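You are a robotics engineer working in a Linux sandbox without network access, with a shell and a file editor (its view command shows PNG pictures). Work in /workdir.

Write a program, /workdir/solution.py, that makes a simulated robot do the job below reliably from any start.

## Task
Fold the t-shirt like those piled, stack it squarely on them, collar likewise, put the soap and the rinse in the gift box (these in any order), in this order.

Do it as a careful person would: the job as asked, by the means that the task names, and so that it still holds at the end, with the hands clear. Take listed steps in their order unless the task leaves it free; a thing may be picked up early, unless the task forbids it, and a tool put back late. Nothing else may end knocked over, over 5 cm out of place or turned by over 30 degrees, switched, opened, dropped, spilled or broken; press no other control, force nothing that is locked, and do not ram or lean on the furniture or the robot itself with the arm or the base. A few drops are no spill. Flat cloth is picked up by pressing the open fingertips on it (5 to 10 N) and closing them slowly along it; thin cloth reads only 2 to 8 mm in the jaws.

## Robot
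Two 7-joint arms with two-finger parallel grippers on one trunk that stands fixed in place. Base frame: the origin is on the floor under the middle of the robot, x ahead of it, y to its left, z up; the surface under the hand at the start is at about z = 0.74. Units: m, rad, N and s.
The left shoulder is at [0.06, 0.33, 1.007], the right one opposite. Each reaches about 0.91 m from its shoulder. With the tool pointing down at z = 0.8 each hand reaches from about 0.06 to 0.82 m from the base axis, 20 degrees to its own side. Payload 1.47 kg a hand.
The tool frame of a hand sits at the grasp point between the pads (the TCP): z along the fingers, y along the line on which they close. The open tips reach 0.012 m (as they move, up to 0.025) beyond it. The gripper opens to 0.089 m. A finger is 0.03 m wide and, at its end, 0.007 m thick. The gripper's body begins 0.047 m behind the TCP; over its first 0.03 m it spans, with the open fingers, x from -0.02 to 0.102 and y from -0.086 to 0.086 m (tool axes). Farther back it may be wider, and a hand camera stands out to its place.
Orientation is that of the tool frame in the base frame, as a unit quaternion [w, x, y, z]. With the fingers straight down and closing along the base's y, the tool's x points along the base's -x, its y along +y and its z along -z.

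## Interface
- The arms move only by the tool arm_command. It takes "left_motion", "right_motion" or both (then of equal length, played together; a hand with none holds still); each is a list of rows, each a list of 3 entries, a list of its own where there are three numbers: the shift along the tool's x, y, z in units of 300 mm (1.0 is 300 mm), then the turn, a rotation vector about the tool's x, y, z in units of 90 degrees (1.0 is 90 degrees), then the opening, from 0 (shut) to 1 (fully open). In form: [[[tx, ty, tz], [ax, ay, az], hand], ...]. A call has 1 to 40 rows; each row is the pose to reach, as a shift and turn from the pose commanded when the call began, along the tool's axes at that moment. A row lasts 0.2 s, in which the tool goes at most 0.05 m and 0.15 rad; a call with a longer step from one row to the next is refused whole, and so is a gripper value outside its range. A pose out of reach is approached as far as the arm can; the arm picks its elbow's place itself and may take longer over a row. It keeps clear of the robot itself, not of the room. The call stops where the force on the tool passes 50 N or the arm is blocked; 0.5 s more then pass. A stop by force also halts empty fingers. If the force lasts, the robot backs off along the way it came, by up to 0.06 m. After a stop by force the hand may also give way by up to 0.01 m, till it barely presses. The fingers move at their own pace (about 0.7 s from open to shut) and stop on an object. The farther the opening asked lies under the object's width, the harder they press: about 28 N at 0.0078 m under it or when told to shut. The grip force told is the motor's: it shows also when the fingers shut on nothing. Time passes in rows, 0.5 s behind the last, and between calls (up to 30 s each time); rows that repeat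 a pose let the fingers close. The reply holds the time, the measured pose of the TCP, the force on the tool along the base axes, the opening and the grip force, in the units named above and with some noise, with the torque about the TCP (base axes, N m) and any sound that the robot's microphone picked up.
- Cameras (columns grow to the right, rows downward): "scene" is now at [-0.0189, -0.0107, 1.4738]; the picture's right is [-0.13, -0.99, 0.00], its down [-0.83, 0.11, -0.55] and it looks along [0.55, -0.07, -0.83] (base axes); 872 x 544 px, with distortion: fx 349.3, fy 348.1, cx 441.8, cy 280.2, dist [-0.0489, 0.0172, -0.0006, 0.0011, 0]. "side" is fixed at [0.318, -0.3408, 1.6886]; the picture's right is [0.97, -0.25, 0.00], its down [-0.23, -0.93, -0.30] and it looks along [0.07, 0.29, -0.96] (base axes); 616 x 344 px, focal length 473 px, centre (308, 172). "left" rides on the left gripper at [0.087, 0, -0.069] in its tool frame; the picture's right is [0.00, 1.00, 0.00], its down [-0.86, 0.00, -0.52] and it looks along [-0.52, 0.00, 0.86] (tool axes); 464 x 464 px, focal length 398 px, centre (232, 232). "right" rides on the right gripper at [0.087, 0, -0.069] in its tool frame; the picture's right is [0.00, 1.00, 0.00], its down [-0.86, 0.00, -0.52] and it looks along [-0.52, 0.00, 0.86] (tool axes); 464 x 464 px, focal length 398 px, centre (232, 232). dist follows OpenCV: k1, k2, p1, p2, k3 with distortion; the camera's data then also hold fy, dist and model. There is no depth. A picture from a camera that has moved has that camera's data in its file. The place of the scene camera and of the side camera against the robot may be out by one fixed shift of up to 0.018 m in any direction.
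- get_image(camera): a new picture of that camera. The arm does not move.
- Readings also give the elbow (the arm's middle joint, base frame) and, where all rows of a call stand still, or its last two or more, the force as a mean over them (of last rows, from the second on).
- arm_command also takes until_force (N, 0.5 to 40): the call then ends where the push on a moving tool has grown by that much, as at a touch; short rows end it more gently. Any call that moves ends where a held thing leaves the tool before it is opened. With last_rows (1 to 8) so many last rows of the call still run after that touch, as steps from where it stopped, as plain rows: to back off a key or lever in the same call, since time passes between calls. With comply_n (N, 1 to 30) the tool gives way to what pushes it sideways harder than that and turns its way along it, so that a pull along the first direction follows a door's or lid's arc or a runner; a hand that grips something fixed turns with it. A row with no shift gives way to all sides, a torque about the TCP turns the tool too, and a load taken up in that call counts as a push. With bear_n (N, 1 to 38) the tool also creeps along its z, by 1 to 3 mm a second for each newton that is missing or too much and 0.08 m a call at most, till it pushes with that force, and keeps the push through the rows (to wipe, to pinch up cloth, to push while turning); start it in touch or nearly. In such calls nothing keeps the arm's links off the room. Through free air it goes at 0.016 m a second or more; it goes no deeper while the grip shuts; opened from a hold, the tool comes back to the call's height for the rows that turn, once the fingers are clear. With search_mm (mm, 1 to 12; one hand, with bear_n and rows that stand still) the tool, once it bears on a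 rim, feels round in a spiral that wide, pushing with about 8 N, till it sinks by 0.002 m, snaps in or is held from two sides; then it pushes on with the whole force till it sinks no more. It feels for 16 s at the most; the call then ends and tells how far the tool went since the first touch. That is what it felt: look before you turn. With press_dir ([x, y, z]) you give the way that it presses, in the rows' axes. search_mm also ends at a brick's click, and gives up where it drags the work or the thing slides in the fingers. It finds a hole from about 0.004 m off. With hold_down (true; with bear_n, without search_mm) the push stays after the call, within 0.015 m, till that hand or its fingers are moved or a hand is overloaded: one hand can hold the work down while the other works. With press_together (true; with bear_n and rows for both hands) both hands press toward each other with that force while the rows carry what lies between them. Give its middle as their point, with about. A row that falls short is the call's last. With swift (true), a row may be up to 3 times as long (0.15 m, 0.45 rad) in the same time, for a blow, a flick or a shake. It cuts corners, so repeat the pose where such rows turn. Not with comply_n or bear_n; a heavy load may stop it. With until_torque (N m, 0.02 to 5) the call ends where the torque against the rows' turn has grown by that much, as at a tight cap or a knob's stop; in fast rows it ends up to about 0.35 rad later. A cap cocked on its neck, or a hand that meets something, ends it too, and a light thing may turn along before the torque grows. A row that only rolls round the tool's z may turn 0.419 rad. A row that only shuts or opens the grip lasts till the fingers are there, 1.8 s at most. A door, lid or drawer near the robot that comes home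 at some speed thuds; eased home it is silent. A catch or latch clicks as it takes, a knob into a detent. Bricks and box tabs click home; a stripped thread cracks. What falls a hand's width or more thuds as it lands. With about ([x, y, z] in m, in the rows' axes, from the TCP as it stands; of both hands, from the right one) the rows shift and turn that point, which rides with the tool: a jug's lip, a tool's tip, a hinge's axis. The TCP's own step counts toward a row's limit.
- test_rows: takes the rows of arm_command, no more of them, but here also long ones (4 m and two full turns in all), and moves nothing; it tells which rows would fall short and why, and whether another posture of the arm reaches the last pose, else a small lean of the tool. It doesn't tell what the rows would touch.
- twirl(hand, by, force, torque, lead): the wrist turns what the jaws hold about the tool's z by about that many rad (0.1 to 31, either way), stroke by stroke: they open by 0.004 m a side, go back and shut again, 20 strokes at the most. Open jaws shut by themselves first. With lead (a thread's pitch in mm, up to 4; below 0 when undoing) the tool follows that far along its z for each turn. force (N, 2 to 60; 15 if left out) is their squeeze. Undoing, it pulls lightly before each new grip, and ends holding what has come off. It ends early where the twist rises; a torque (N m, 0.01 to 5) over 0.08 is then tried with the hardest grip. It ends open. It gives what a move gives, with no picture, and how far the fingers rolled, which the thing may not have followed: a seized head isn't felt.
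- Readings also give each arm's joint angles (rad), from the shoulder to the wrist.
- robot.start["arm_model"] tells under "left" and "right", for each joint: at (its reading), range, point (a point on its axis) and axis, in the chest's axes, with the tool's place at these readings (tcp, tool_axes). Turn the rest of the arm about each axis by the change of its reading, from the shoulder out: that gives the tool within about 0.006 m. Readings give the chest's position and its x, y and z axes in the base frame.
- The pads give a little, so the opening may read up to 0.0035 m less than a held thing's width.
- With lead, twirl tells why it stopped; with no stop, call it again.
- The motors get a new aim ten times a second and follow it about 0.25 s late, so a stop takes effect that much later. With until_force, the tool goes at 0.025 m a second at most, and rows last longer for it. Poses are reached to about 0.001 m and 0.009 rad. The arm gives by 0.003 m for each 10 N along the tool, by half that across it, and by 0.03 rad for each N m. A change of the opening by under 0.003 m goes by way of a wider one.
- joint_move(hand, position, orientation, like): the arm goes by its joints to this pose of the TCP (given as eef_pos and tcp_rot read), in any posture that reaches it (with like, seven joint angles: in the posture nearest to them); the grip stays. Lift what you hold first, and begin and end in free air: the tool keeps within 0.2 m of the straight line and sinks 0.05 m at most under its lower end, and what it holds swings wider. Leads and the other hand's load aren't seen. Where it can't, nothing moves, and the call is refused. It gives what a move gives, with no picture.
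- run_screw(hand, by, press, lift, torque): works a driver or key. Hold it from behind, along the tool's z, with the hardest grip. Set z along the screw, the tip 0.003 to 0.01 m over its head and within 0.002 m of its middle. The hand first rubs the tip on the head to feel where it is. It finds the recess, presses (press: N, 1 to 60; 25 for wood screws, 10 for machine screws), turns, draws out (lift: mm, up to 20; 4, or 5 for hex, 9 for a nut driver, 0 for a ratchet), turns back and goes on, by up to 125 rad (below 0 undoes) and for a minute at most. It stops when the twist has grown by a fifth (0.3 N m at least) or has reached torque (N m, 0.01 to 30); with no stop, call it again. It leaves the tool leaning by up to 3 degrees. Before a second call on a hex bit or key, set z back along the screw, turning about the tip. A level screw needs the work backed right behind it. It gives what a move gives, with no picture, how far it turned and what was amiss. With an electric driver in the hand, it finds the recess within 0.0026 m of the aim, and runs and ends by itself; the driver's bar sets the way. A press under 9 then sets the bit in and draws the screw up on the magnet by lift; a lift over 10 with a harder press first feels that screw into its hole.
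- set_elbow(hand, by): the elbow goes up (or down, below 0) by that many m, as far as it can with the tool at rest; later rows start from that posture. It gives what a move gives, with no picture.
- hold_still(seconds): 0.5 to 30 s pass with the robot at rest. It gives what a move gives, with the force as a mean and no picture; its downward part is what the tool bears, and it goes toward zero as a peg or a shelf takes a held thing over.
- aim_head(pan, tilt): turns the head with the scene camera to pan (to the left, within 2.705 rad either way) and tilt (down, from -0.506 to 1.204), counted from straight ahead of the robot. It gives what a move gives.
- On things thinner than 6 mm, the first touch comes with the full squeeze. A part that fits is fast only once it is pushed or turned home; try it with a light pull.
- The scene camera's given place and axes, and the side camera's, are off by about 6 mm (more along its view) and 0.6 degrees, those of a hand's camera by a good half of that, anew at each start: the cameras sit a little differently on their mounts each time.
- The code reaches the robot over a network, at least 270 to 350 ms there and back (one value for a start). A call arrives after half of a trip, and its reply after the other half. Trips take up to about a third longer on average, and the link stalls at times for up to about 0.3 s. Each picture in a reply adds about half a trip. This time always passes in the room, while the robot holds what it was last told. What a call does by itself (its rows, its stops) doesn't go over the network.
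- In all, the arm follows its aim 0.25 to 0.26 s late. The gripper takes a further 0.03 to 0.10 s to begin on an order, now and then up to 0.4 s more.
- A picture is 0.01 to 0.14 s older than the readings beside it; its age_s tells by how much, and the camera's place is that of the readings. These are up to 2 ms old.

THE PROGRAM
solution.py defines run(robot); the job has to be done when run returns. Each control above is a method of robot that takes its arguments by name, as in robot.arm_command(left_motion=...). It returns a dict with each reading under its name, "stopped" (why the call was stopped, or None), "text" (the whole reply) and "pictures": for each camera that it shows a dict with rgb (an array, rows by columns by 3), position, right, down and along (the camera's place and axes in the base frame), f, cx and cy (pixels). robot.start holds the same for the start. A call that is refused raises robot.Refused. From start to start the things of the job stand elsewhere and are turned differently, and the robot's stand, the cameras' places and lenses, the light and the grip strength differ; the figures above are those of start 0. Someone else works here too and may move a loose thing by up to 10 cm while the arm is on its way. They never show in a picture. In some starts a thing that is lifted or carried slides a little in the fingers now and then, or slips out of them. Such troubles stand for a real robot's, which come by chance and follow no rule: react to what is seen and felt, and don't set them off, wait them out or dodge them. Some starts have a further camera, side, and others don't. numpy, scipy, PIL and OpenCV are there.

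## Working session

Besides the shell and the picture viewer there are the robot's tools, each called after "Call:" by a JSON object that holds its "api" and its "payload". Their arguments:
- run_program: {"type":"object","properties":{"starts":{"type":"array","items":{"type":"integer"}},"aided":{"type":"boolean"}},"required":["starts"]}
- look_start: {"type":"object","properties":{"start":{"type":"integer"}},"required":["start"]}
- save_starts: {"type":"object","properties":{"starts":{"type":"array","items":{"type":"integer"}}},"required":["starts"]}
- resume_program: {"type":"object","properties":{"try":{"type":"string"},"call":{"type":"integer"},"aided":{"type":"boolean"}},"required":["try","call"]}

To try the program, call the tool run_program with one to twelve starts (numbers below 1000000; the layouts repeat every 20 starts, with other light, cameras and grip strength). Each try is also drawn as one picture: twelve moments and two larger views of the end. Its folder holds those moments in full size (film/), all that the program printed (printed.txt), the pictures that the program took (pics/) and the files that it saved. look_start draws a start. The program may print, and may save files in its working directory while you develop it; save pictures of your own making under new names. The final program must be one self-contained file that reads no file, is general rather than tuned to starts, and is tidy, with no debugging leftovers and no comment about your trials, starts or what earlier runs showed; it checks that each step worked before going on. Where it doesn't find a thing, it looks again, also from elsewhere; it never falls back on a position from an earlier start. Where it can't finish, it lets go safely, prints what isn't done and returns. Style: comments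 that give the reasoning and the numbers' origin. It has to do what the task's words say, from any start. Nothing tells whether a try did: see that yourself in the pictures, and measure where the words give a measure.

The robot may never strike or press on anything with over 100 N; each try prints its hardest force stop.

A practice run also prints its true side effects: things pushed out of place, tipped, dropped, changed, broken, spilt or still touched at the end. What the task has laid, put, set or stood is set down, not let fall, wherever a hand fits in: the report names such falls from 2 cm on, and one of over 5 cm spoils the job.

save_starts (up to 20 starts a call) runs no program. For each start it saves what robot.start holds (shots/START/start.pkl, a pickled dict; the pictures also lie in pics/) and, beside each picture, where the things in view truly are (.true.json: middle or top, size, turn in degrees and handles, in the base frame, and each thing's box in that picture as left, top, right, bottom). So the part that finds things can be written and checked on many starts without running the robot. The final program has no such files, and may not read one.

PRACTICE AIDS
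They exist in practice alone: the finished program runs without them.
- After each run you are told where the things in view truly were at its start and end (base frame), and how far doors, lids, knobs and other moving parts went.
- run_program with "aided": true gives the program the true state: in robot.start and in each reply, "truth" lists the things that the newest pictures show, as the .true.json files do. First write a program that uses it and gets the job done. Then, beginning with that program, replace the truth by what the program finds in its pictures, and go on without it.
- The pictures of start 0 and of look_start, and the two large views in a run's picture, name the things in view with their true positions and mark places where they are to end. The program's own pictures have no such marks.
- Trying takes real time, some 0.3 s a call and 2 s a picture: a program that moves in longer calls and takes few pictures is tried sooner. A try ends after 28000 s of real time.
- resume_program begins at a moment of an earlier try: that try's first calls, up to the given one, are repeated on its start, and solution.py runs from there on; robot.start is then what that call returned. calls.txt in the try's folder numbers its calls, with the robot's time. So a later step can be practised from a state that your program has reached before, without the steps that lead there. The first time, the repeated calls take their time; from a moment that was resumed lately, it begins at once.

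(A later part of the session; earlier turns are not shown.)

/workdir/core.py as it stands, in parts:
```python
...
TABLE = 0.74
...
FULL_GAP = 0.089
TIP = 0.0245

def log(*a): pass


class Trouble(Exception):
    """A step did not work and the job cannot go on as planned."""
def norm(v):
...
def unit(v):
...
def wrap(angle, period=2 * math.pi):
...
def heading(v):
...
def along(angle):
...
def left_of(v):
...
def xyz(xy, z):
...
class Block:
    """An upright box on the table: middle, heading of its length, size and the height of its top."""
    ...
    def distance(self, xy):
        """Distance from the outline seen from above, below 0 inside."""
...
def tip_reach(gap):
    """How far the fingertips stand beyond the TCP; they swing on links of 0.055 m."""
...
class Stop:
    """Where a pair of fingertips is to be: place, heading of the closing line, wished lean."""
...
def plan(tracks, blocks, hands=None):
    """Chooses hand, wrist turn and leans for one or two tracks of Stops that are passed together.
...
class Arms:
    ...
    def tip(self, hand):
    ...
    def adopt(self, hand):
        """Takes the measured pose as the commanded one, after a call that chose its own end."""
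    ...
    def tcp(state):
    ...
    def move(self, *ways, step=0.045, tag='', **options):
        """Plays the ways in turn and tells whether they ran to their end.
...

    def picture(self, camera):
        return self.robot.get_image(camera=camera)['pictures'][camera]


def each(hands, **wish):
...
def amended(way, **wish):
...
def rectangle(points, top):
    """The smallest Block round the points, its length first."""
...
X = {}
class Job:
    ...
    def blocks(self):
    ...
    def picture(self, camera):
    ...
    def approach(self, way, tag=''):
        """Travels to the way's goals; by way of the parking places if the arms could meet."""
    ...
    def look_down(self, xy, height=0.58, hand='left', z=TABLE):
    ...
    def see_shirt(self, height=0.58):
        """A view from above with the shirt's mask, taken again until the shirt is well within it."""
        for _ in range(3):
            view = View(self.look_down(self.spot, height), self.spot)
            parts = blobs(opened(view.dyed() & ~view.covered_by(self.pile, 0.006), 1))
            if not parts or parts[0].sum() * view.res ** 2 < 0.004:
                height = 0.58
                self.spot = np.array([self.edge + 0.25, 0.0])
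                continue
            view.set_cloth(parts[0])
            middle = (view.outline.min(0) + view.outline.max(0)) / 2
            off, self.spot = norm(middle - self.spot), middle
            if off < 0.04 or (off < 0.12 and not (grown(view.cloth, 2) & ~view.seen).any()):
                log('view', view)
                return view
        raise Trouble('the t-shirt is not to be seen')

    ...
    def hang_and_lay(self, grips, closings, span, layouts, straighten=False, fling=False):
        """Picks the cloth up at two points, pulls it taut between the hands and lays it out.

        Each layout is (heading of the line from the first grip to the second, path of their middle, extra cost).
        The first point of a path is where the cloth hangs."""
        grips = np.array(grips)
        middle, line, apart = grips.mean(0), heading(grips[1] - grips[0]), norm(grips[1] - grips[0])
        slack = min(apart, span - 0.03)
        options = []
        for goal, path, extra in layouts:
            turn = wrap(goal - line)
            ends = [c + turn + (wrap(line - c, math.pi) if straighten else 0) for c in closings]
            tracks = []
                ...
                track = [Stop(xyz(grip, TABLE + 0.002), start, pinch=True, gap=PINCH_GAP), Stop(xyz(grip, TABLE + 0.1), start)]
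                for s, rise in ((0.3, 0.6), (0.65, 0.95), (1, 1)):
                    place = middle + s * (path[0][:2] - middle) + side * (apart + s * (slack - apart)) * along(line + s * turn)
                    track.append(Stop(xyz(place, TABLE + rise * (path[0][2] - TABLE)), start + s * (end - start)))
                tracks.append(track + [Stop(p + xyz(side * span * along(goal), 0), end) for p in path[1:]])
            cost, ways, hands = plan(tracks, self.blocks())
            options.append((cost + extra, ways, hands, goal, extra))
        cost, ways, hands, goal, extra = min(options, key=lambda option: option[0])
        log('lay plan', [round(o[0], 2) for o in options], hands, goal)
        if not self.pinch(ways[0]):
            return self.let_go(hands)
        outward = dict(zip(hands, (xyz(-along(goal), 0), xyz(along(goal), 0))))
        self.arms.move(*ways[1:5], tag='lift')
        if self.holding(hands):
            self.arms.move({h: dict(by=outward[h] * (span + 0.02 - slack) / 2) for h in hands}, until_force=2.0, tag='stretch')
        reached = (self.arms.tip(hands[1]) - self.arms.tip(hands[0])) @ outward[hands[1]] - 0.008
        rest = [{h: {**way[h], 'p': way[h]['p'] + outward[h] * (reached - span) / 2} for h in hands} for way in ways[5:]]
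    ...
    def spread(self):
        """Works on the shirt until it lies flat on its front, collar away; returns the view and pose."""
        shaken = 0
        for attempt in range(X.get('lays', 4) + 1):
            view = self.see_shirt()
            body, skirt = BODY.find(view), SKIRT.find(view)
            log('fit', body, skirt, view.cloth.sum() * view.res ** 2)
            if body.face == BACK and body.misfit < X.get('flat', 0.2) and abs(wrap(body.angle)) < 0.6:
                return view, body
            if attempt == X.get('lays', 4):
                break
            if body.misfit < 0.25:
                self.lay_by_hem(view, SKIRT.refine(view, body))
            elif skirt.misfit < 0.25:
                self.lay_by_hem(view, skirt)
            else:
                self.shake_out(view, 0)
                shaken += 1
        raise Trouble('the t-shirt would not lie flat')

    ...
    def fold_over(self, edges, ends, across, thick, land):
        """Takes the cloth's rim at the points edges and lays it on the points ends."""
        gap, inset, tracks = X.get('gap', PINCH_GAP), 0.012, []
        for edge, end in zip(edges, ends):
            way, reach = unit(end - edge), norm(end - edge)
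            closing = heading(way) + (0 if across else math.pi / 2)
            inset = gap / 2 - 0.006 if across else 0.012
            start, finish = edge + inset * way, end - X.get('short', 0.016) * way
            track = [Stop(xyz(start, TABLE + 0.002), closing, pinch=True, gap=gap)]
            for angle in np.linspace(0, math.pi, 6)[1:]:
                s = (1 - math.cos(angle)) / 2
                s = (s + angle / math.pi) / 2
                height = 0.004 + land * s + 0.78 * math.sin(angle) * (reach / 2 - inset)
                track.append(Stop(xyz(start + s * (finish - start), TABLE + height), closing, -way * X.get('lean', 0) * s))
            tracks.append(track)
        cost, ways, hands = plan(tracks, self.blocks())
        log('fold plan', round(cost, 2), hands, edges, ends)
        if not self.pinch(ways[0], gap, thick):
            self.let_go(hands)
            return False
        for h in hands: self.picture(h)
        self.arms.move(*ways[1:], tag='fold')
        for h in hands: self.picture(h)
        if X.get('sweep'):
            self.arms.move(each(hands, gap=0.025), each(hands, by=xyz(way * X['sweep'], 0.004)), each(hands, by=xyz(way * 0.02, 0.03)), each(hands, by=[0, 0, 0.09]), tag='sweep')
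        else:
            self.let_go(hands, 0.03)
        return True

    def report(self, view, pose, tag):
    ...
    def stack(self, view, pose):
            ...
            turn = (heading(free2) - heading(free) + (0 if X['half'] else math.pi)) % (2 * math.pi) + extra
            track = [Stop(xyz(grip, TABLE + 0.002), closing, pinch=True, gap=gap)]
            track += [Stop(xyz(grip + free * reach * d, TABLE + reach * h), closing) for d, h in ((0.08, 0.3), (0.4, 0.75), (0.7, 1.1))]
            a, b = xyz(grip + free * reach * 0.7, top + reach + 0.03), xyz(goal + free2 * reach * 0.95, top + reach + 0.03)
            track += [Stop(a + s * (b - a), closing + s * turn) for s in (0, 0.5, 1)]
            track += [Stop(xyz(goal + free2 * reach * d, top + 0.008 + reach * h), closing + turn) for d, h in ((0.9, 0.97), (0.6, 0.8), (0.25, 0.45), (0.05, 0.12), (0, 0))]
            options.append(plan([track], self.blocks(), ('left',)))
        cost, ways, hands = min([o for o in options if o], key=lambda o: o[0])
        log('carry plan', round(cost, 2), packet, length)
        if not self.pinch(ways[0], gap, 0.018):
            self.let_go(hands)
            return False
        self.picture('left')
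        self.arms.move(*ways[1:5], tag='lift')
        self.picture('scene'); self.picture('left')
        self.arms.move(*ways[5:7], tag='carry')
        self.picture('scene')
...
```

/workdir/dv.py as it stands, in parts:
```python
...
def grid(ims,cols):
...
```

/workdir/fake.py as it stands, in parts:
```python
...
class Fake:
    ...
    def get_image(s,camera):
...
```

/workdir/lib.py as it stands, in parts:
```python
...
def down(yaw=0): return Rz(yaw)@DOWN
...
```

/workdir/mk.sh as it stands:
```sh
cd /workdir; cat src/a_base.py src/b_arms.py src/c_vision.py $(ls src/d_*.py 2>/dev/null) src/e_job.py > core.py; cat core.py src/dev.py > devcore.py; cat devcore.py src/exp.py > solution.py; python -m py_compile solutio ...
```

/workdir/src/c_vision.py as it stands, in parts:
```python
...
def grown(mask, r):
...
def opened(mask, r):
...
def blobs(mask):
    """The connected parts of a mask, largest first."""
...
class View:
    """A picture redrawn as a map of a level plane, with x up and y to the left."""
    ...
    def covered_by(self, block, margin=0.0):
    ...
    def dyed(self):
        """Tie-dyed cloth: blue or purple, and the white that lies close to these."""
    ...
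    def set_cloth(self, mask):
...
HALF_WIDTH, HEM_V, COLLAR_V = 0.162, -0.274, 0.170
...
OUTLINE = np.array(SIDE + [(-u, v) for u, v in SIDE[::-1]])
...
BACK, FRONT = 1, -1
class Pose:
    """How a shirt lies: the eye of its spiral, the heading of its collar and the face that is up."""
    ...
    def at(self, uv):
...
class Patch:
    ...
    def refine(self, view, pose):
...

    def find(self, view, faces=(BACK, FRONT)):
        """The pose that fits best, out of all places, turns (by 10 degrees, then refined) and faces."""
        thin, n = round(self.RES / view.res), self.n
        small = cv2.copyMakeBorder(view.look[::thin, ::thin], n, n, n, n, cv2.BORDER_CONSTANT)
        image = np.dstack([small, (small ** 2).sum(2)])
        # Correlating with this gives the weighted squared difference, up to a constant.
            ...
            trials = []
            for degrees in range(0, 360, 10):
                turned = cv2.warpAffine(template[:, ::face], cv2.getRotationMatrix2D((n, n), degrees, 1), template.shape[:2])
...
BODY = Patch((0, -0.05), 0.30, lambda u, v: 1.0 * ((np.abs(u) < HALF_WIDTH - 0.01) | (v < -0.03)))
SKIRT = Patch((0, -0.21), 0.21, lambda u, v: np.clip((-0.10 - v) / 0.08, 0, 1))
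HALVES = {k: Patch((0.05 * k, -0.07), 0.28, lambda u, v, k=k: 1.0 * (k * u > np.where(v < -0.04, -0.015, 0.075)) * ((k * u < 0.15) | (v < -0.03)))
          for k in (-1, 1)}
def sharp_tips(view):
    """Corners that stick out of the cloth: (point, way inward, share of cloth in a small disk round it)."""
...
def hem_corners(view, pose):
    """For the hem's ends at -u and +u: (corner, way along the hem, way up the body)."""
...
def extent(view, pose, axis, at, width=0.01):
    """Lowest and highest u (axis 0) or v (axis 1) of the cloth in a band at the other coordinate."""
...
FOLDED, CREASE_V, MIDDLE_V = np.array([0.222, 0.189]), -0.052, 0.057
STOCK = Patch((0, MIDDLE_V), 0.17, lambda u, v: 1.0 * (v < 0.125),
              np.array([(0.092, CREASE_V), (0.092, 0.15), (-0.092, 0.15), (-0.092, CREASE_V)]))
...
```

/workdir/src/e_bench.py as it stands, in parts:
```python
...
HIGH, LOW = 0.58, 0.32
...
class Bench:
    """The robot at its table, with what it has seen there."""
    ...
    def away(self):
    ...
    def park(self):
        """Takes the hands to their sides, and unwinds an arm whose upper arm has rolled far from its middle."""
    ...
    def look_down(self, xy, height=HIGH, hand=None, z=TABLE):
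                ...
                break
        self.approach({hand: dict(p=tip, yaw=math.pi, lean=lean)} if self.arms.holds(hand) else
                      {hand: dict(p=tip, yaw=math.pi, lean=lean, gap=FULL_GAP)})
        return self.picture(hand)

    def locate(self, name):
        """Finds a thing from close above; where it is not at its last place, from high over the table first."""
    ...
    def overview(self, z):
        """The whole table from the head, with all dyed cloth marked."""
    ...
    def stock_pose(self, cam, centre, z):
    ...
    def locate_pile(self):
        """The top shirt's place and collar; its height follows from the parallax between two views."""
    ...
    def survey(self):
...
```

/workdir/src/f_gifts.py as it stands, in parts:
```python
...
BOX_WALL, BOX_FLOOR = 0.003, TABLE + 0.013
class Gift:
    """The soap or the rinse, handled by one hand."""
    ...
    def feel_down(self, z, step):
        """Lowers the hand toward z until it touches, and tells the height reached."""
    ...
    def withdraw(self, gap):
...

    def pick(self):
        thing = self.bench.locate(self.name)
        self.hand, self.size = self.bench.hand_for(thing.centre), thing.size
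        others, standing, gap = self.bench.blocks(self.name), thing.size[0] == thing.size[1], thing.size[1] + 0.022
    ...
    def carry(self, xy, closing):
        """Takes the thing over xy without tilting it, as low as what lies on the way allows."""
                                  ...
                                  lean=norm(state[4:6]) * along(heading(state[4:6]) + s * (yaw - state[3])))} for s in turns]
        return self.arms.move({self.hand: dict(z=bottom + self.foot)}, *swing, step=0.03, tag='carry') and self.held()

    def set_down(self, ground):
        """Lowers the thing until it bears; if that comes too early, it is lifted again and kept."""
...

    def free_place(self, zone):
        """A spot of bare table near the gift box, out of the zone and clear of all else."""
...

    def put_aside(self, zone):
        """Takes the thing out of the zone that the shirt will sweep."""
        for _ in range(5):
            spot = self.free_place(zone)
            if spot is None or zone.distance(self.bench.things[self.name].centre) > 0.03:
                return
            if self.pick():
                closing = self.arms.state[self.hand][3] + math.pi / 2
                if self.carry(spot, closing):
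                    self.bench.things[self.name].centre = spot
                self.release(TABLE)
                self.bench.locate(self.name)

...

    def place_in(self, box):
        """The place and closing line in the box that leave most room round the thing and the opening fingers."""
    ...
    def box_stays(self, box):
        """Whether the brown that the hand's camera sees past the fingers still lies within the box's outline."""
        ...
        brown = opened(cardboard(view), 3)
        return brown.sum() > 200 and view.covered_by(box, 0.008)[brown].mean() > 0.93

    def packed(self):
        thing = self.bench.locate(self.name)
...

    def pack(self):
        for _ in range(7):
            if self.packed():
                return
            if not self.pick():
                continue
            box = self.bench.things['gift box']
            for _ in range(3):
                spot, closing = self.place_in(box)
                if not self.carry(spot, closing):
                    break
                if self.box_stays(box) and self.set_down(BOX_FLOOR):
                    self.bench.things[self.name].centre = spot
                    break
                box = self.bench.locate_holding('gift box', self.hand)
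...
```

```bash
cd /workdir; python - <<'E'
s=open('src/f_gifts.py').read()
s=s.replace('''    def pick(self):
        thing = self.bench.locate(self.name)
''','''    def pick(self, thing):
''')
s=s.replace('''        return self.arms.move({self.hand: dict(z=bottom + self.foot)}, *swing, step=0.03, tag='carry') and self.held()
''','''        arrived = self.arms.move({self.hand: dict(z=bottom + self.foot)}, *swing, step=0.03, tag='carry')
        self.bench.things[self.name].centre = self.arms.tip(self.hand)[:2]
        return arrived and self.held()
''')
a=s.index('    def set_down'); b=s.index('    def free_place')
s=s[:a]+'''    def set_down(self, ground, fussy=False):
        """Lowers the thing until it bears, and lets go; if fussy, not where it bears too high up."""
        rest, start = ground + self.foot, self.arms.tip(self.hand)[2]
        if self.held() and self.feel_down(rest - 0.025, 0.003) > rest + 0.016 and fussy and self.held():
            self.move(z=start)
            return False
        self.withdraw(self.size[1] + 0.01)
        return True

    def closing(self):
        return self.arms.state[self.hand][3] + math.pi / 2

'''+s[b:]
a=s.index('    def put_aside'); b=s.index('    def place_in')
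s=s[:a]+'''    def put_aside(self, zone):
        """Takes the thing out of the zone that the shirt will sweep."""
        for _ in range(4):
            spot = self.free_place(zone)
            if spot is None or zone.distance(self.bench.things[self.name].centre) > 0.03:
                return
            if self.pick(self.bench.locate(self.name)):
                self.carry(spot, self.closing())
                self.set_down(TABLE)
            self.bench.locate(self.name)

'''+s[b:]
a=s.index('    def packed')
s=s[:a]+'''    def pack(self):
        """Puts the thing in the gift box, and looks whether it lies there."""
        for attempts_left in range(6, -1, -1):
            box, thing = self.bench.locate('gift box'), self.bench.locate(self.name)
            if box.distance(thing.corners(-0.008)).max() < -BOX_WALL:
                return
            if attempts_left and self.pick(thing):
                home = thing.centre.copy(), self.closing()
                if not (self.carry(*self.place_in(box)) and self.box_stays(box) and self.set_down(BOX_FLOOR, fussy=True)):
                    if self.held():
                        self.carry(*home)
                    self.set_down(TABLE)
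        raise Trouble(f'the {self.name} would not go into the gift box')
'''
s=s.replace("        return brown.sum() > 200 and","        log('box stays', brown.sum(), view.covered_by(box, 0.008)[brown].mean())\n        return brown.sum() > 200 and")
open('src/f_gifts.py','w').write(s)
s=open('src/e_bench.py').read()
s=s.replace('''        self.approach({hand: dict(p=tip, yaw=math.pi, lean=lean)} if self.arms.holds(hand) else
                      {hand: dict(p=tip, yaw=math.pi, lean=lean, gap=FULL_GAP)})
''','''        self.approach({hand: dict(p=tip, yaw=math.pi, lean=lean, gap=FULL_GAP)})
''')
open('src/e_bench.py','w').write(s)
s=open('src/b_arms.py').read()
s=s.replace('''    def picture(self, camera):
        return self.robot.get_image(camera=camera)['pictures'][camera]
''','''    def unwind(self, hand, posture):
        """Brings the joints near the posture, with the tool ending where it is."""
        place, axes = self.tcp(self.state[hand])
        orientation = np.roll(Rotation.from_matrix(axes).as_quat(), 1)
        try:
            self.reply = self.robot.joint_move(hand=hand, position=place.tolist(), orientation=orientation.tolist(), like=posture)
        except self.robot.Refused:
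            return
        self.adopt(hand)
''')
open('src/b_arms.py','w').write(s)
E
cat > src/g_shirt.py <<'E'
# ---------------------------------------------------------------- handling the shirt

PINCH_GAP = 0.04
FARTHEST_EYE = 0.61


class Shirt:
    def __init__(self, bench):
        self.bench, self.arms = bench, bench.arms
        self.spot, self.last_grips, self.trailing = None, [], None

    # ---- seeing

    def loose_cloth(self, view):
        """The largest piece of dyed cloth beside the pile, or None."""
        mask = view.dyed() & ~view.covered_by(self.bench.things['pile'], 0.01) & ~view.covered_by(self.bench.things['rinse'])
        parts = blobs(opened(mask, 1))
        return parts[0] if parts and parts[0].sum() * view.res ** 2 > 0.003 else None

    def look(self, height=HIGH):
        """A view from above with the shirt's outline, taken again until the shirt is well within it."""
        for _ in range(4):
            if self.spot is None:
                view = self.bench.overview(TABLE + 0.02)
                cloth = self.loose_cloth(view)
                self.spot = np.array([self.bench.edge + 0.25, 0]) if cloth is None else view.grid[cloth].mean(0)
            view = View(self.bench.look_down(self.spot, height, 'left' if self.spot[1] > -0.2 else 'right'), self.spot)
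            cloth = self.loose_cloth(view)
            if cloth is None:
                self.spot, height = None, HIGH
                continue
            view.set_cloth(cloth)
            middle = (view.outline.min(0) + view.outline.max(0)) / 2
            off, self.spot = norm(middle - self.spot), middle
            if off < 0.04 or (off < 0.12 and not (grown(cloth, 2) & ~view.seen).any()):
                log('view', view)
                return view
        raise Trouble('the t-shirt is not to be seen')

    def room(self, points, *without):
        """How far points are from what a pinch must keep off; the pile's board is 0.025 m wider than the pile."""
        points = np.asarray(points)
        return np.min([points[..., 0] - self.bench.edge + 0.015] + [block.distance(points) - 0.02 * (name == 'pile')
                      for name, block in self.bench.things.items() if name not in without], 0)

    def best_lie(self, *without):
        """Where the shirt has most room, and the hands with it, lying on its front with the collar away."""
        rim = np.vstack([np.linspace(a, b, 6) for a, b in zip(OUTLINE, np.roll(OUTLINE, 1, 0))])
        grips = [(side * u, v) for side in (-1, 1) for u, v in ((HALF_WIDTH, HEM_V + 0.03), (0.22, 0.06))]
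        nearest = min(self.bench.edge + 0.035 - HEM_V, FARTHEST_EYE)
        trials = []
        for x, y, angle in itertools.product(np.arange(nearest, FARTHEST_EYE + 0.001, 0.015), np.arange(-0.25, 0.25, 0.01),
                                             np.arange(-0.3, 0.31, 0.1)):
            pose = Pose((x, y), angle, BACK)
            crowding = sum((np.maximum(0.07 - block.distance(pose.at(rim)), 0) ** 2).sum() for block in self.bench.blocks(*without))
            cramped = np.maximum(0.04 - self.room(pose.at(grips), *without), 0).sum()
            trials.append((30 * crowding + 30 * cramped + 30 * max(x - 0.5, 0) ** 2 + 2 * x + 2 * angle ** 2 + 2 * y ** 2, pose))
        return min(trials, key=lambda trial: trial[0])[1]

    def work_zone(self):
        lie = self.best_lie('soap', 'rinse')
        return Block(lie.at((0, -0.02)), lie.angle, (0.56, 0.56), TABLE)

    # ---- gripping

    def pinch(self, way, gap=PINCH_GAP, thick=0.004, force=6):
        """Presses the open fingertips on the cloth at the way's points and closes them; lets go if that fails."""
        hands = list(way)
        floor = max(goal['p'][2] for goal in way.values()) - (TIP - tip_reach(gap))
        if len(hands) == 1:
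            self.bench.park()
        if not (self.bench.approach(amended(way, z=floor + 0.13, gap=gap)) and self.arms.move(each(hands, z=floor + 0.055), tag='down')):
            return False
        self.arms.move(each(hands, z=floor + thick + 0.005), until_force=5, tag='touch')
        above = max(self.arms.tip(hand)[2] for hand in hands) - floor
        if above < thick + 0.03:
            self.arms.move({**each(hands), 'rows': 2 + math.ceil(max(above, 0) / 0.005)}, each(hands, gap=0), bear_n=force, tag='pinch')
            if len(self.holding(hands)) == len(hands):
                return True
        self.let_go(hands, gap)
        return False

    def holding(self, hands):
        return [hand for hand in hands if 0.001 < self.arms.gap(hand) < 0.025]

    def let_go(self, hands, gap=PINCH_GAP):
        self.arms.move(each(hands, gap=gap), each(hands, by=[0, 0, 0.03]), each(hands, by=[0, 0, 0.09]), tag='release')

    def give_up_hold(self, hands, middle):
        """After a slip or a snag: lets the cloth that is still held down toward the middle of the free table."""
        held = self.holding(hands)
        if held:
            shift = middle - np.mean([self.arms.tip(hand)[:2] for hand in held], 0)
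            self.arms.move(each(held, by=xyz(shift / 2, 0)),
                           {h: dict(p=xyz(self.arms.tip(h)[:2] + shift, TABLE + 0.05)) for h in held}, tag='give up')
        self.let_go(hands)
        self.spot, self.trailing, self.last_grips = None, None, []

    # ---- spreading

    def hang_and_lay(self, grips, closings, span, layouts, straighten=False):
        """Picks the cloth up at two points, pulls it taut between the hands and lays it out.

        A layout is (heading of the line from the first grip to the second, path of their middle, steps, extra cost).
        The path begins where the cloth hangs; steps are the row lengths toward its further points."""
        grips = np.array(grips)
        middle, line, apart = grips.mean(0), heading(grips[1] - grips[0]), norm(grips[1] - grips[0])
        slack = min(apart, span - 0.03)
        options = []
        for layout in layouts:
            goal, path, _, extra = layout
            turn = wrap(goal - line)
            ends = [c + turn + (wrap(line - c, math.pi) if straighten else 0) for c in closings]
            tracks = []
            for side, grip, start, end in zip((-0.5, 0.5), grips, closings, ends):
                track = [Stop(xyz(grip, TABLE + 0.002), start, pinch=True, gap=PINCH_GAP), Stop(xyz(grip, TABLE + 0.1), start)]
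                for s, rise in ((0.3, 0.6), (0.65, 0.95), (1, 1)):
                    place = middle + s * (path[0][:2] - middle) + side * (apart + s * (slack - apart)) * along(line + s * turn)
                    track.append(Stop(xyz(place, TABLE + rise * (path[0][2] - TABLE)), start + s * (end - start)))
                tracks.append(track + [Stop(p + xyz(side * span * along(goal), 0), end) for p in path[1:]])
            cost, ways, hands = plan(tracks, self.bench.blocks())
            options.append((cost + extra, ways, hands, layout))
        _, ways, hands, (goal, path, steps, _) = min(options, key=lambda option: option[0])
        log('lay plan', [round(o[0], 2) for o in options], hands, goal)
        self.last_grips, self.trailing = list(grips), None
        if not self.pinch(ways[0]):
            return False
        outward = dict(zip(hands, (xyz(-along(goal), 0), xyz(along(goal), 0))))
        laid = self.arms.move(*ways[1:5], tag='lift') and len(self.holding(hands)) == 2
        if laid:
            self.arms.move({h: dict(by=outward[h] * (span + 0.02 - slack) / 2) for h in hands}, until_force=2.0, tag='stretch')
            # The hands stop a little late, so they give 0.008 m back.
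            reached = (self.arms.tip(hands[1]) - self.arms.tip(hands[0])) @ outward[hands[1]] - 0.008
            rest = [{'step': step, **{h: {**way[h], 'p': way[h]['p'] + outward[h] * (reached - span) / 2} for h in hands}}
                    for way, step in zip(ways[5:], steps)]
            laid = len(self.holding(hands)) == 2 and self.arms.move(*rest, swift=max(steps) > 0.05, tag='lay')
        if not laid:
            self.give_up_hold(hands, self.best_lie().at((0, -0.1)))
            return False
        self.last_grips, self.trailing = [self.arms.tip(h)[:2] for h in hands], unit((path[1] - path[-1])[:2])
        self.spot = path[-1][:2] + 0.18 * self.trailing
        self.let_go(hands)
        return True

    def crosswise(self, path, extra):
        """The four ways to lay the shirt across the table; path holds (y from the middle, height)."""
        centre = np.array([self.bench.edge + 0.23, self.best_lie().at((0, -0.1))[1]])
        return [(goal, [xyz(centre + [0, way * y], TABLE + z) for y, z in path], [0.045] * len(path), extra)
                for goal in (0, math.pi) for way in (-1, 1)]

    def shake_out(self, view):
        """Hangs the shirt by two of its corners and lays it across the table, to bring the hem to light."""
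        tips = [tip for tip in sharp_tips(view) if self.room(tip[0] + 0.015 * tip[1]) > 0.025]

        def merit(pair):
            (a, _, blunt_a), (b, _, blunt_b) = pair
            if not self.last_grips:
                return norm(a - b) - 0.5 * (blunt_a + blunt_b)
            # Once the shirt is drawn out, neighbouring corners open it; opposite ones only make a rope of it.
            sideways = (view.outline - a) @ left_of(unit(b - a))
            again = all(norm(np.array(self.last_grips) - point).min() < 0.06 for point in (a, b))
            return min(norm(a - b), 0.3) - 0.5 * (blunt_a + blunt_b) - 1.5 * min(sideways.max(), -sideways.min()) - 0.15 * again
        pairs = [pair for pair in itertools.combinations(tips, 2) if norm(pair[0][0] - pair[1][0]) > 0.13]
        if not pairs:
            return self.draw_out(view)
        pair = max(pairs, key=merit)
        log('tips', pair)
        layouts = self.crosswise(X.get('path1', ((-0.18, 0.33), (-0.1, 0.29), (0.18, 0.12), (0.15, 0.012))), 0)
        return self.hang_and_lay([point + 0.015 * inward for point, inward, _ in pair],
                                 [heading(left_of(inward)) for _, inward, _ in pair], X.get('span1', 0.32), layouts)

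    def draw_out(self, view):
        """Lifts the shirt by one point so that it falls open, and draws it out along the free table."""
        points = view.grid[opened(view.cloth, 4) | ~view.cloth.any()]
        points = points[self.room(points) > min(0.04, self.room(points).max() - 0.002)]
        self.hang_from(xyz(points[np.argmin(norm(points - view.grid[view.cloth].mean(0)))], TABLE + 0.002))

    def hang_from(self, grip):
        lie = self.best_lie()
        path = [xyz(lie.at((0, v)), TABLE + z) for v, z in ((0.05, 0.48), (0.08, 0.36), (-0.15, 0.12), (-0.22, 0.02))]
        options = []
        for closing in (0, math.pi / 2):
            track = [Stop(grip, closing, pinch=True, gap=PINCH_GAP), Stop(grip + [0, 0, 0.3], closing)] + [Stop(p, closing) for p in path]
            options.append(plan([track], self.bench.blocks()))
        _, ways, hands = min(options, key=lambda option: option[0])
        if self.pinch(ways[0], thick=0.015):
            shakes = [{**amended(ways[2], by=[0, 0, drop]), 'step': 0.12} for drop in (-0.12, 0, -0.12, 0)]
            if (self.arms.move(*ways[1:3], tag='lift') and self.arms.move(*shakes, swift=True, tag='shake')
                    and self.arms.move(*ways[3:], tag='lay')):
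                self.let_go(hands)
            else:
                self.give_up_hold(hands, lie.at((0, -0.1)))
        self.spot, self.trailing, self.last_grips = None, None, []

    def lay_by_hem(self, corners):
        """Hangs the shirt by the ends of its hem, swings it away from the robot and draws it back, front down."""
        lie = self.best_lie()
        log('hem', corners, lie)
        path = [xyz(lie.at((0, HEM_V + 0.012 + v)), TABLE + z)
                for v, z in X.get('path2', ((0.22, 0.47), (0.45, 0.48), (0.44, 0.42), (0.27, 0.095), (0, 0.01)))]
        across = self.crosswise(((0, 0.45), (-0.14, 0.38), (-0.14, 0.22), (0, 0.05), (0.14, 0.012)), 15)
        return self.hang_and_lay([point + 0.025 * inward + 0.012 * up for point, inward, up in corners], [heading(c[1]) for c in corners],
                                 0.28, [(heading(lie.eu), path, (0.12, 0.1, 0.12, 0.05), 0)] + across, straighten=True)

    def open_hem(self, view, body):
        """The hem's corners, if the lower part of the shirt lies open enough to tell them."""
        guesses = [(SKIRT.refine(view, body), 0.3)] if body.misfit < 0.3 else []
        guesses.append((SKIRT.find(view), 0.22))
        if self.trailing is not None:
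            # What trailed behind the hands is most likely the hem, so a poorer match will do there.
            guesses.append((SKIRT.find(view, toward=heading(-self.trailing)), 0.42))
        log('hem guesses', guesses)
        for pose, limit in guesses:
            corners = hem_corners(view, pose)
            if (pose.misfit < limit and 0.22 < norm(corners[0][0] - corners[1][0]) < 0.37
                    and all(self.room(point + 0.025 * inward + 0.012 * up) > 0.022 for point, inward, up in corners)):
                return corners
        return None

    def spread(self):
        """Works on the shirt until it lies flat on its front, collar away; returns the view and the pose."""
        hem_lays = 0
        for _ in range(X.get('lays', 10)):
            view = self.look()
            body = BODY.find(view)
            log('fit', body, view.cloth.sum() * view.res ** 2)
            if (body.face == BACK and body.misfit < 0.11 + 0.025 * hem_lays and abs(wrap(body.angle)) < 0.5
                    and norm(body.origin - self.best_lie().origin) < 0.06):
                return view, body
            corners = self.open_hem(view, body)
            if corners:
                hem_lays += self.lay_by_hem(corners)
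                self.trailing = None
            else:
                self.shake_out(view)
        raise Trouble('the t-shirt would not lie flat')

    # ---- folding

    def fold_over(self, edges, ends, thick, land):
        """Takes the cloth's rim at the points edges, with one finger beside it, and lays it on the points ends."""
        inset, tracks = PINCH_GAP / 2 - 0.006, []
        for edge, end in zip(edges, ends):
            way, reach = unit(end - edge), norm(end - edge)
            start, finish = edge + inset * way, end - 0.016 * way
            track = [Stop(xyz(start, TABLE + 0.002), heading(way), pinch=True, gap=PINCH_GAP)]
            for angle in np.linspace(0, math.pi, 6)[1:]:
                # A flattened arc keeps the cloth slack, so that the part on the table is not dragged.
                s = ((1 - math.cos(angle)) / 2 + angle / math.pi) / 2
                height = 0.004 + land * s + 0.78 * math.sin(angle) * max(reach / 2 - inset, 0.015)
                track.append(Stop(xyz(start + s * (finish - start), TABLE + height), heading(way)))
            tracks.append(track)
        cost, ways, hands = plan(tracks, self.bench.blocks())
        log('fold plan', round(cost, 2), hands, edges, ends)
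        if not self.pinch(ways[0], PINCH_GAP, thick, 6 if thick < 0.008 else 8):
            return False
        if not self.arms.move(*ways[1:], tag='fold'):
            # After a slip the other hand goes to the nearer end of its arc.
            self.arms.move(min(amended(ways[0], by=[0, 0, land]), ways[-1],
                               key=lambda goal: sum(norm(goal[h]['p'] - self.arms.tip(h)) for h in hands)), tag='rescue')
        # The fingers leave along the fold's way, which smooths the flap out instead of plucking it up.
        self.arms.move(each(hands, gap=0.025), each(hands, by=xyz(0.025 * way, 0.004)), each(hands, by=xyz(0.02 * way, 0.03)),
                       each(hands, by=[0, 0, 0.09]), tag='sweep')
        return True

    def loose_rims(self, view, pose, side, crease):
        """Where one side of the shirt still reaches beyond the crease: a grip (u, v) near the hem and one on the sleeve."""
        uv = pose.uv(view.outline)
        low = uv[np.argmax(np.where(uv[:, 1] < -0.12, side * uv[:, 0] - 1.3 * uv[:, 1], -9)), 1] + 0.022
        high = np.clip(uv[np.argmax(np.where(np.abs(uv[:, 1] - 0.06) < 0.08, side * uv[:, 0], -9)), 1] - 0.012, 0.02, 0.10)
        rims = []
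        for v in (low + np.arange(0, 0.09, 0.006), high + np.array([0, 0.015, -0.015, 0.03, -0.03, 0.045, -0.045, -0.06, -0.08])):
            places = np.array([(extent(view, pose, 0, at)[int(side > 0)], at) for at in v])
            places = places[side * places[:, 0] > crease + 0.025]
            free = places[self.room(pose.at(places - [side * 0.014, 0])) > 0.032]
            if len(free):
                rims.append(free[0])
        return rims

    def fold_side(self, view, pose, side, crease):
        """Folds one side in at u = side * crease; the cloth rolls, so the fold comes to lie 0.01 m inside the aim."""
        for _ in range(3):
            rims = self.loose_rims(view, pose, side, crease)
            if not rims:
                break
            aim = side * (crease + X.get('roll', 0.010))
            self.fold_over([pose.at(rim) for rim in rims], [pose.at((2 * aim - u, v)) for u, v in rims], 0.004, 0.008)
            view = self.look()
            report(view, pose, 'side')
        return view

    def fold_half(self, view, pose):
        """Lays the collar end on the hem end, which turns the front up."""
        for _ in range(3):
            middle = np.nanmedian([extent(view, pose, 0, v).mean() for v in (0, 0.04, 0.08, 0.11)])
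            target = np.nanmedian([extent(view, pose, 0, v).mean() for v in (-0.22, -0.18, -0.14)])
            hem, neck = extent(view, pose, 1, middle, 0.07)
            if neck - hem < 0.34:
                break
            mirror = min(2 * (neck - FOLDED[0]), hem + neck)
            shoulders = [(middle + u, extent(view, pose, 1, middle + u)[1]) for u in (-0.068, 0.068)]
            self.fold_over([pose.at(s) for s in shoulders], [pose.at((u - middle + target, mirror - v)) for u, v in shoulders], 0.009, 0.014)
            self.spot = pose.at((0, -0.13))
            view = self.look(0.5)
            report(view, pose, 'half')
        return view

    def fold(self, leeway):
        """Folds the shirt in thirds and then in half; returns the packet, or None if it is not like the stock."""
        view, pose = self.spread()
        report(view, pose, 'flat')
        half = FOLDED[1] / 2
        first = -1
        view = self.fold_side(view, pose, first, half)
        shifted = HALVES[-first].refine(view, pose)
        log('shifted', shifted)
        if shifted.misfit < 0.25:
            pose = shifted
        done = np.nanmedian([first * extent(view, pose, 0, v)[int(first > 0)] for v in (-0.2, -0.12, -0.04, 0.04, 0.1)])
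        view = self.fold_side(view, pose, -first, np.clip(FOLDED[1] - done, half - 0.01, half + 0.01))
        view = self.fold_half(view, pose)
        return self.packet(view, leeway)

    @staticmethod
    def packet(view, leeway):
        """The folded shirt as a Block headed toward its collar, if size, shape and face are those of the stock."""
        face, outline = STOCK.find(view, (FRONT,)), rectangle(view.outline, TABLE + 0.025)
        angle = face.angle + wrap(outline.angle - face.angle, math.pi / 2)
        local = Pose(outline.centre, angle, FRONT)
        across = np.nanmedian([extent(view, local, 0, v) for v in np.linspace(-0.08, 0.06, 6)], 0)
        lengthwise = np.array([np.nanmedian([extent(view, local, 1, u)[0] for u in (-0.05, 0, 0.05)]), extent(view, local, 1, 0, 0.07)[1]])
        packet = Block(local.at((across.mean(), lengthwise.mean())), angle, (np.ptp(lengthwise), np.ptp(across)), outline.top)
        stray = packet.distance(view.outline).max()
        log('packet', packet, face, 'stray', stray)
        if face.misfit < 0.3 * leeway and np.abs(packet.size - FOLDED).max() < 0.025 * leeway and stray < 0.025 * leeway:
            return packet
        return None

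    # ---- stacking

    def stack(self, packet):
        """Lifts the packet by its fold, which keeps it shut, and draws it onto the pile, collar end first."""
        pile, gap = self.bench.things['pile'], 0.05
        inset = gap / 2 - 0.007
        reach, source, target = packet.size[0] - inset, along(packet.angle), along(pile.angle)
        grip = packet.centre - source * (packet.size[0] / 2 - inset)
        goal = pile.centre - target * (packet.size[0] / 2 - inset - X.get('ahead', 0.014))
        options = []
        for turn in np.array([0, -2 * math.pi]) + (pile.angle - packet.angle) % (2 * math.pi):
            track = [Stop(xyz(grip, TABLE + 0.002), packet.angle, pinch=True, gap=gap)]
            track += [Stop(xyz(grip + source * reach * d, TABLE + reach * h), packet.angle) for d, h in ((0.08, 0.3), (0.4, 0.75), (0.7, 1.1))]
            a, b = (xyz(xy, pile.top + reach + 0.03) for xy in (grip + 0.7 * reach * source, goal + 0.95 * reach * target))
            track += [Stop(a + s * (b - a), packet.angle + s * turn) for s in (0, 0.5, 1)]
            track += [Stop(xyz(goal + target * reach * d, pile.top + 0.008 + reach * h), packet.angle + turn)
                      for d, h in ((0.9, 0.97), (0.6, 0.8), (0.25, 0.45), (0.05, 0.12), (0, 0))]
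            options.append(plan([track], self.bench.blocks()))
        cost, ways, hands = min((option for option in options if option), key=lambda option: option[0])
        log('carry plan', round(cost, 2), hands)
        if not self.pinch(ways[0], gap, 0.018):
            return False
        if self.arms.move(*ways[1:7], tag='carry') and self.holding(hands) and self.arms.move(*ways[7:], tag='lay'):
            self.let_go(hands)
            return True
        self.give_up_hold(hands, packet.centre)
        return False

    def stacked(self):
        pile = self.bench.things['pile']
        z = pile.top + 0.015
        cam = self.bench.look_down(pile.centre, 0.45, z=z)
        pose = self.bench.stock_pose(cam, pile.centre, z)
        view = View(cam, pile.centre, z=z)
        view.set_cloth(blobs(view.dyed())[0])
        log('view', view)
        log('stacked', pose, 'off', (pose.at(STOCK.anchor) - pile.centre) @ pile.axes.T, math.degrees(wrap(pose.angle - pile.angle)),
            'stray', pile.distance(view.outline).max())
        return True

    def fold_and_stack(self):
        packet = self.fold(X.get('leeway', 1))
        if not packet:
            raise Trouble('the fold is not like the stock')
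        self.bench.locate_pile()
        for _ in range(2):
            if self.stack(packet):
                break
        self.stacked()
E
cat > src/h_run.py <<'E'
# ---------------------------------------------------------------- the job

def work(robot):
    bench = Bench(robot)
    shirt, soap, rinse = Shirt(bench), Gift(bench, 'soap'), Gift(bench, 'rinse')

    def prepare():
        bench.survey()
        zone = shirt.work_zone()
        rinse.put_aside(zone)
        soap.put_aside(zone)

    # The soap goes in first: the gripper's body would meet a bottle that stands in the box.
    steps = [('look over the table and make room', prepare), ('fold the t-shirt and stack it', shirt.fold_and_stack),
             ('put the soap in the gift box', soap.pack), ('put the rinse in the gift box', rinse.pack)]
    if X.get('nocloth'): del steps[1]
    try:
        while steps:
            steps[0][1]()
            steps.pop(0)
    except (Trouble, robot.Refused) as trouble:
        print(f'Stopped: {trouble}. Not done: ' + '; '.join(name for name, _ in steps) + '.')
    bench.park()
E
python - <<'E'
s=open('/workdir/src/c_vision.py').read()
s=s.replace('''    def find(self, view, faces=(BACK, FRONT)):
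        """The pose that fits best, out of all places, turns (by 10 degrees, then refined) and faces."""''','''    def find(self, view, faces=(BACK, FRONT), toward=None):
        """The pose that fits best, out of all places, faces and turns (or those within 30 degrees of toward)."""''')
s=s.replace("            for degrees in range(0, 360, 10):","            for degrees in range(0, 360, 10) if toward is None else math.degrees(toward) + np.arange(-30, 31, 10):")
open('/workdir/src/c_vision.py','w').write(s)
s=open('/workdir/src/a_base.py').read()
s=s.replace("def log(*a): pass\n","def log(*a): pass\ndef report(*a): pass\n")
open('/workdir/src/a_base.py','w').write(s)
s=open('/workdir/src/dev.py').read()
s=s[:s.index('EDGES = ')]+'''def report(view, pose, tag):
    log(tag, pose, '\\n   u:', {v: np.round(extent(view, pose, 0, v) * 1000).tolist() for v in (-0.24, -0.18, -0.12, -0.06, 0, 0.06, 0.11)},
        '\\n   v:', {u: np.round(extent(view, pose, 1, u) * 1000).tolist() for u in (-0.14, -0.07, 0, 0.07, 0.14)})
'''
open('/workdir/src/dev.py','w').write(s)
E
cat > src/exp.py <<'E'
def run(robot):
    X.update(nocloth=1)
    work(robot)
E
echo 'cd /workdir; python - <<E
import glob
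open("core.py","w").write("\n\n".join(open(f).read() for f in sorted(glob.glob("src/[a-h]_*.py"))))
E
cat core.py src/dev.py > devcore.py; cat devcore.py src/exp.py > solution.py; python -m py_compile solution.py' > mk.sh; sh mk.sh; cat fake.py; python -m pyflakes solution.py 2>&1 | head
```

```text
# kinematic dry run with canned pictures, to catch plain bugs
import sys,pickle,os,json
from devcore import *
import dv
class Fake:
    class Refused(Exception): pass
    def __init__(s,start):
        s.start=pickle.load(open(f'/workdir/shots/{start}/start.pkl','rb')); s.r=dict(s.start); s.pics=[]; s.T=list(pickle.load(open(f'/workdir/shots/{start}/T.pkl','rb')).values())
    def aim_head(s,**k): return s.r
    def get_image(s,camera):
        return dict(truth=s.T,pictures={camera:s.pics[0]})
    def arm_command(s,**k):
        r=dict(s.r,stopped=None,text='')
        for h in HANDS:
            if h+'_motion' not in k: continue
            m=k[h+'_motion']; assert len(m)<=40
            w,x,y,z=r[h+'_tcp_rot']; R=Rotation.from_quat([x,y,z,w]); pp=np.zeros(3); pr=Rotation.identity(); f=3 if k.get('swift') else 1
            for t,a,g in m:
                t=np.array(t)*0.3; q=Rotation.from_rotvec(np.array(a)*math.pi/2)
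                assert norm(t-pp)<=0.05*f and (pr.inv()*q).magnitude()<=0.15*f; pp,pr=t,q
            r[h+'_eef_pos']=(np.array(r[h+'_eef_pos'])+R.apply(pp)).tolist(); q=(R*pr).as_quat(); r[h+'_tcp_rot']=[q[3],*q[:3]]; r[h+'_finger_gap']=max(g*0.089,0.004); n=len(m)
        r['t']+=0.2*n+0.8; s.r=r; return r
if __name__=='__main__':
    os.makedirs('/tmp/f',exist_ok=True); os.chdir('/tmp/f'); open('log.txt','w')
    r=Fake(13); job=Job(r); X.update(across=1,half=1,carry=0,sweep=0.02,lays=1)
    r.pics=[dv.load('/workdir/shots/13/pics/000_left.png')]
    job.travel({h: dict(z=1.05, yaw=math.pi) for h in HANDS}, job.parking()); truth_scene(job)
    v=job.see_shirt(); job.shake_out(v,0)
    r.pics=[dv.load('/workdir/runs/005_start33/pics/'+sorted(f for f in os.listdir('/workdir/runs/005_start33/pics') if f.endswith('left.png'))[1])]
    v=job.see_shirt(); job.lay_by_hem(v,SKIRT.find(v))
    r.pics=[dv.load('/workdir/runs/005_start26/pics/'+sorted(f for f in os.listdir('/workdir/runs/005_start26/pics') if f.endswith('left.png'))[1])]
    job.stack(*job.fold())
python3.13: No module named pyflakes
```

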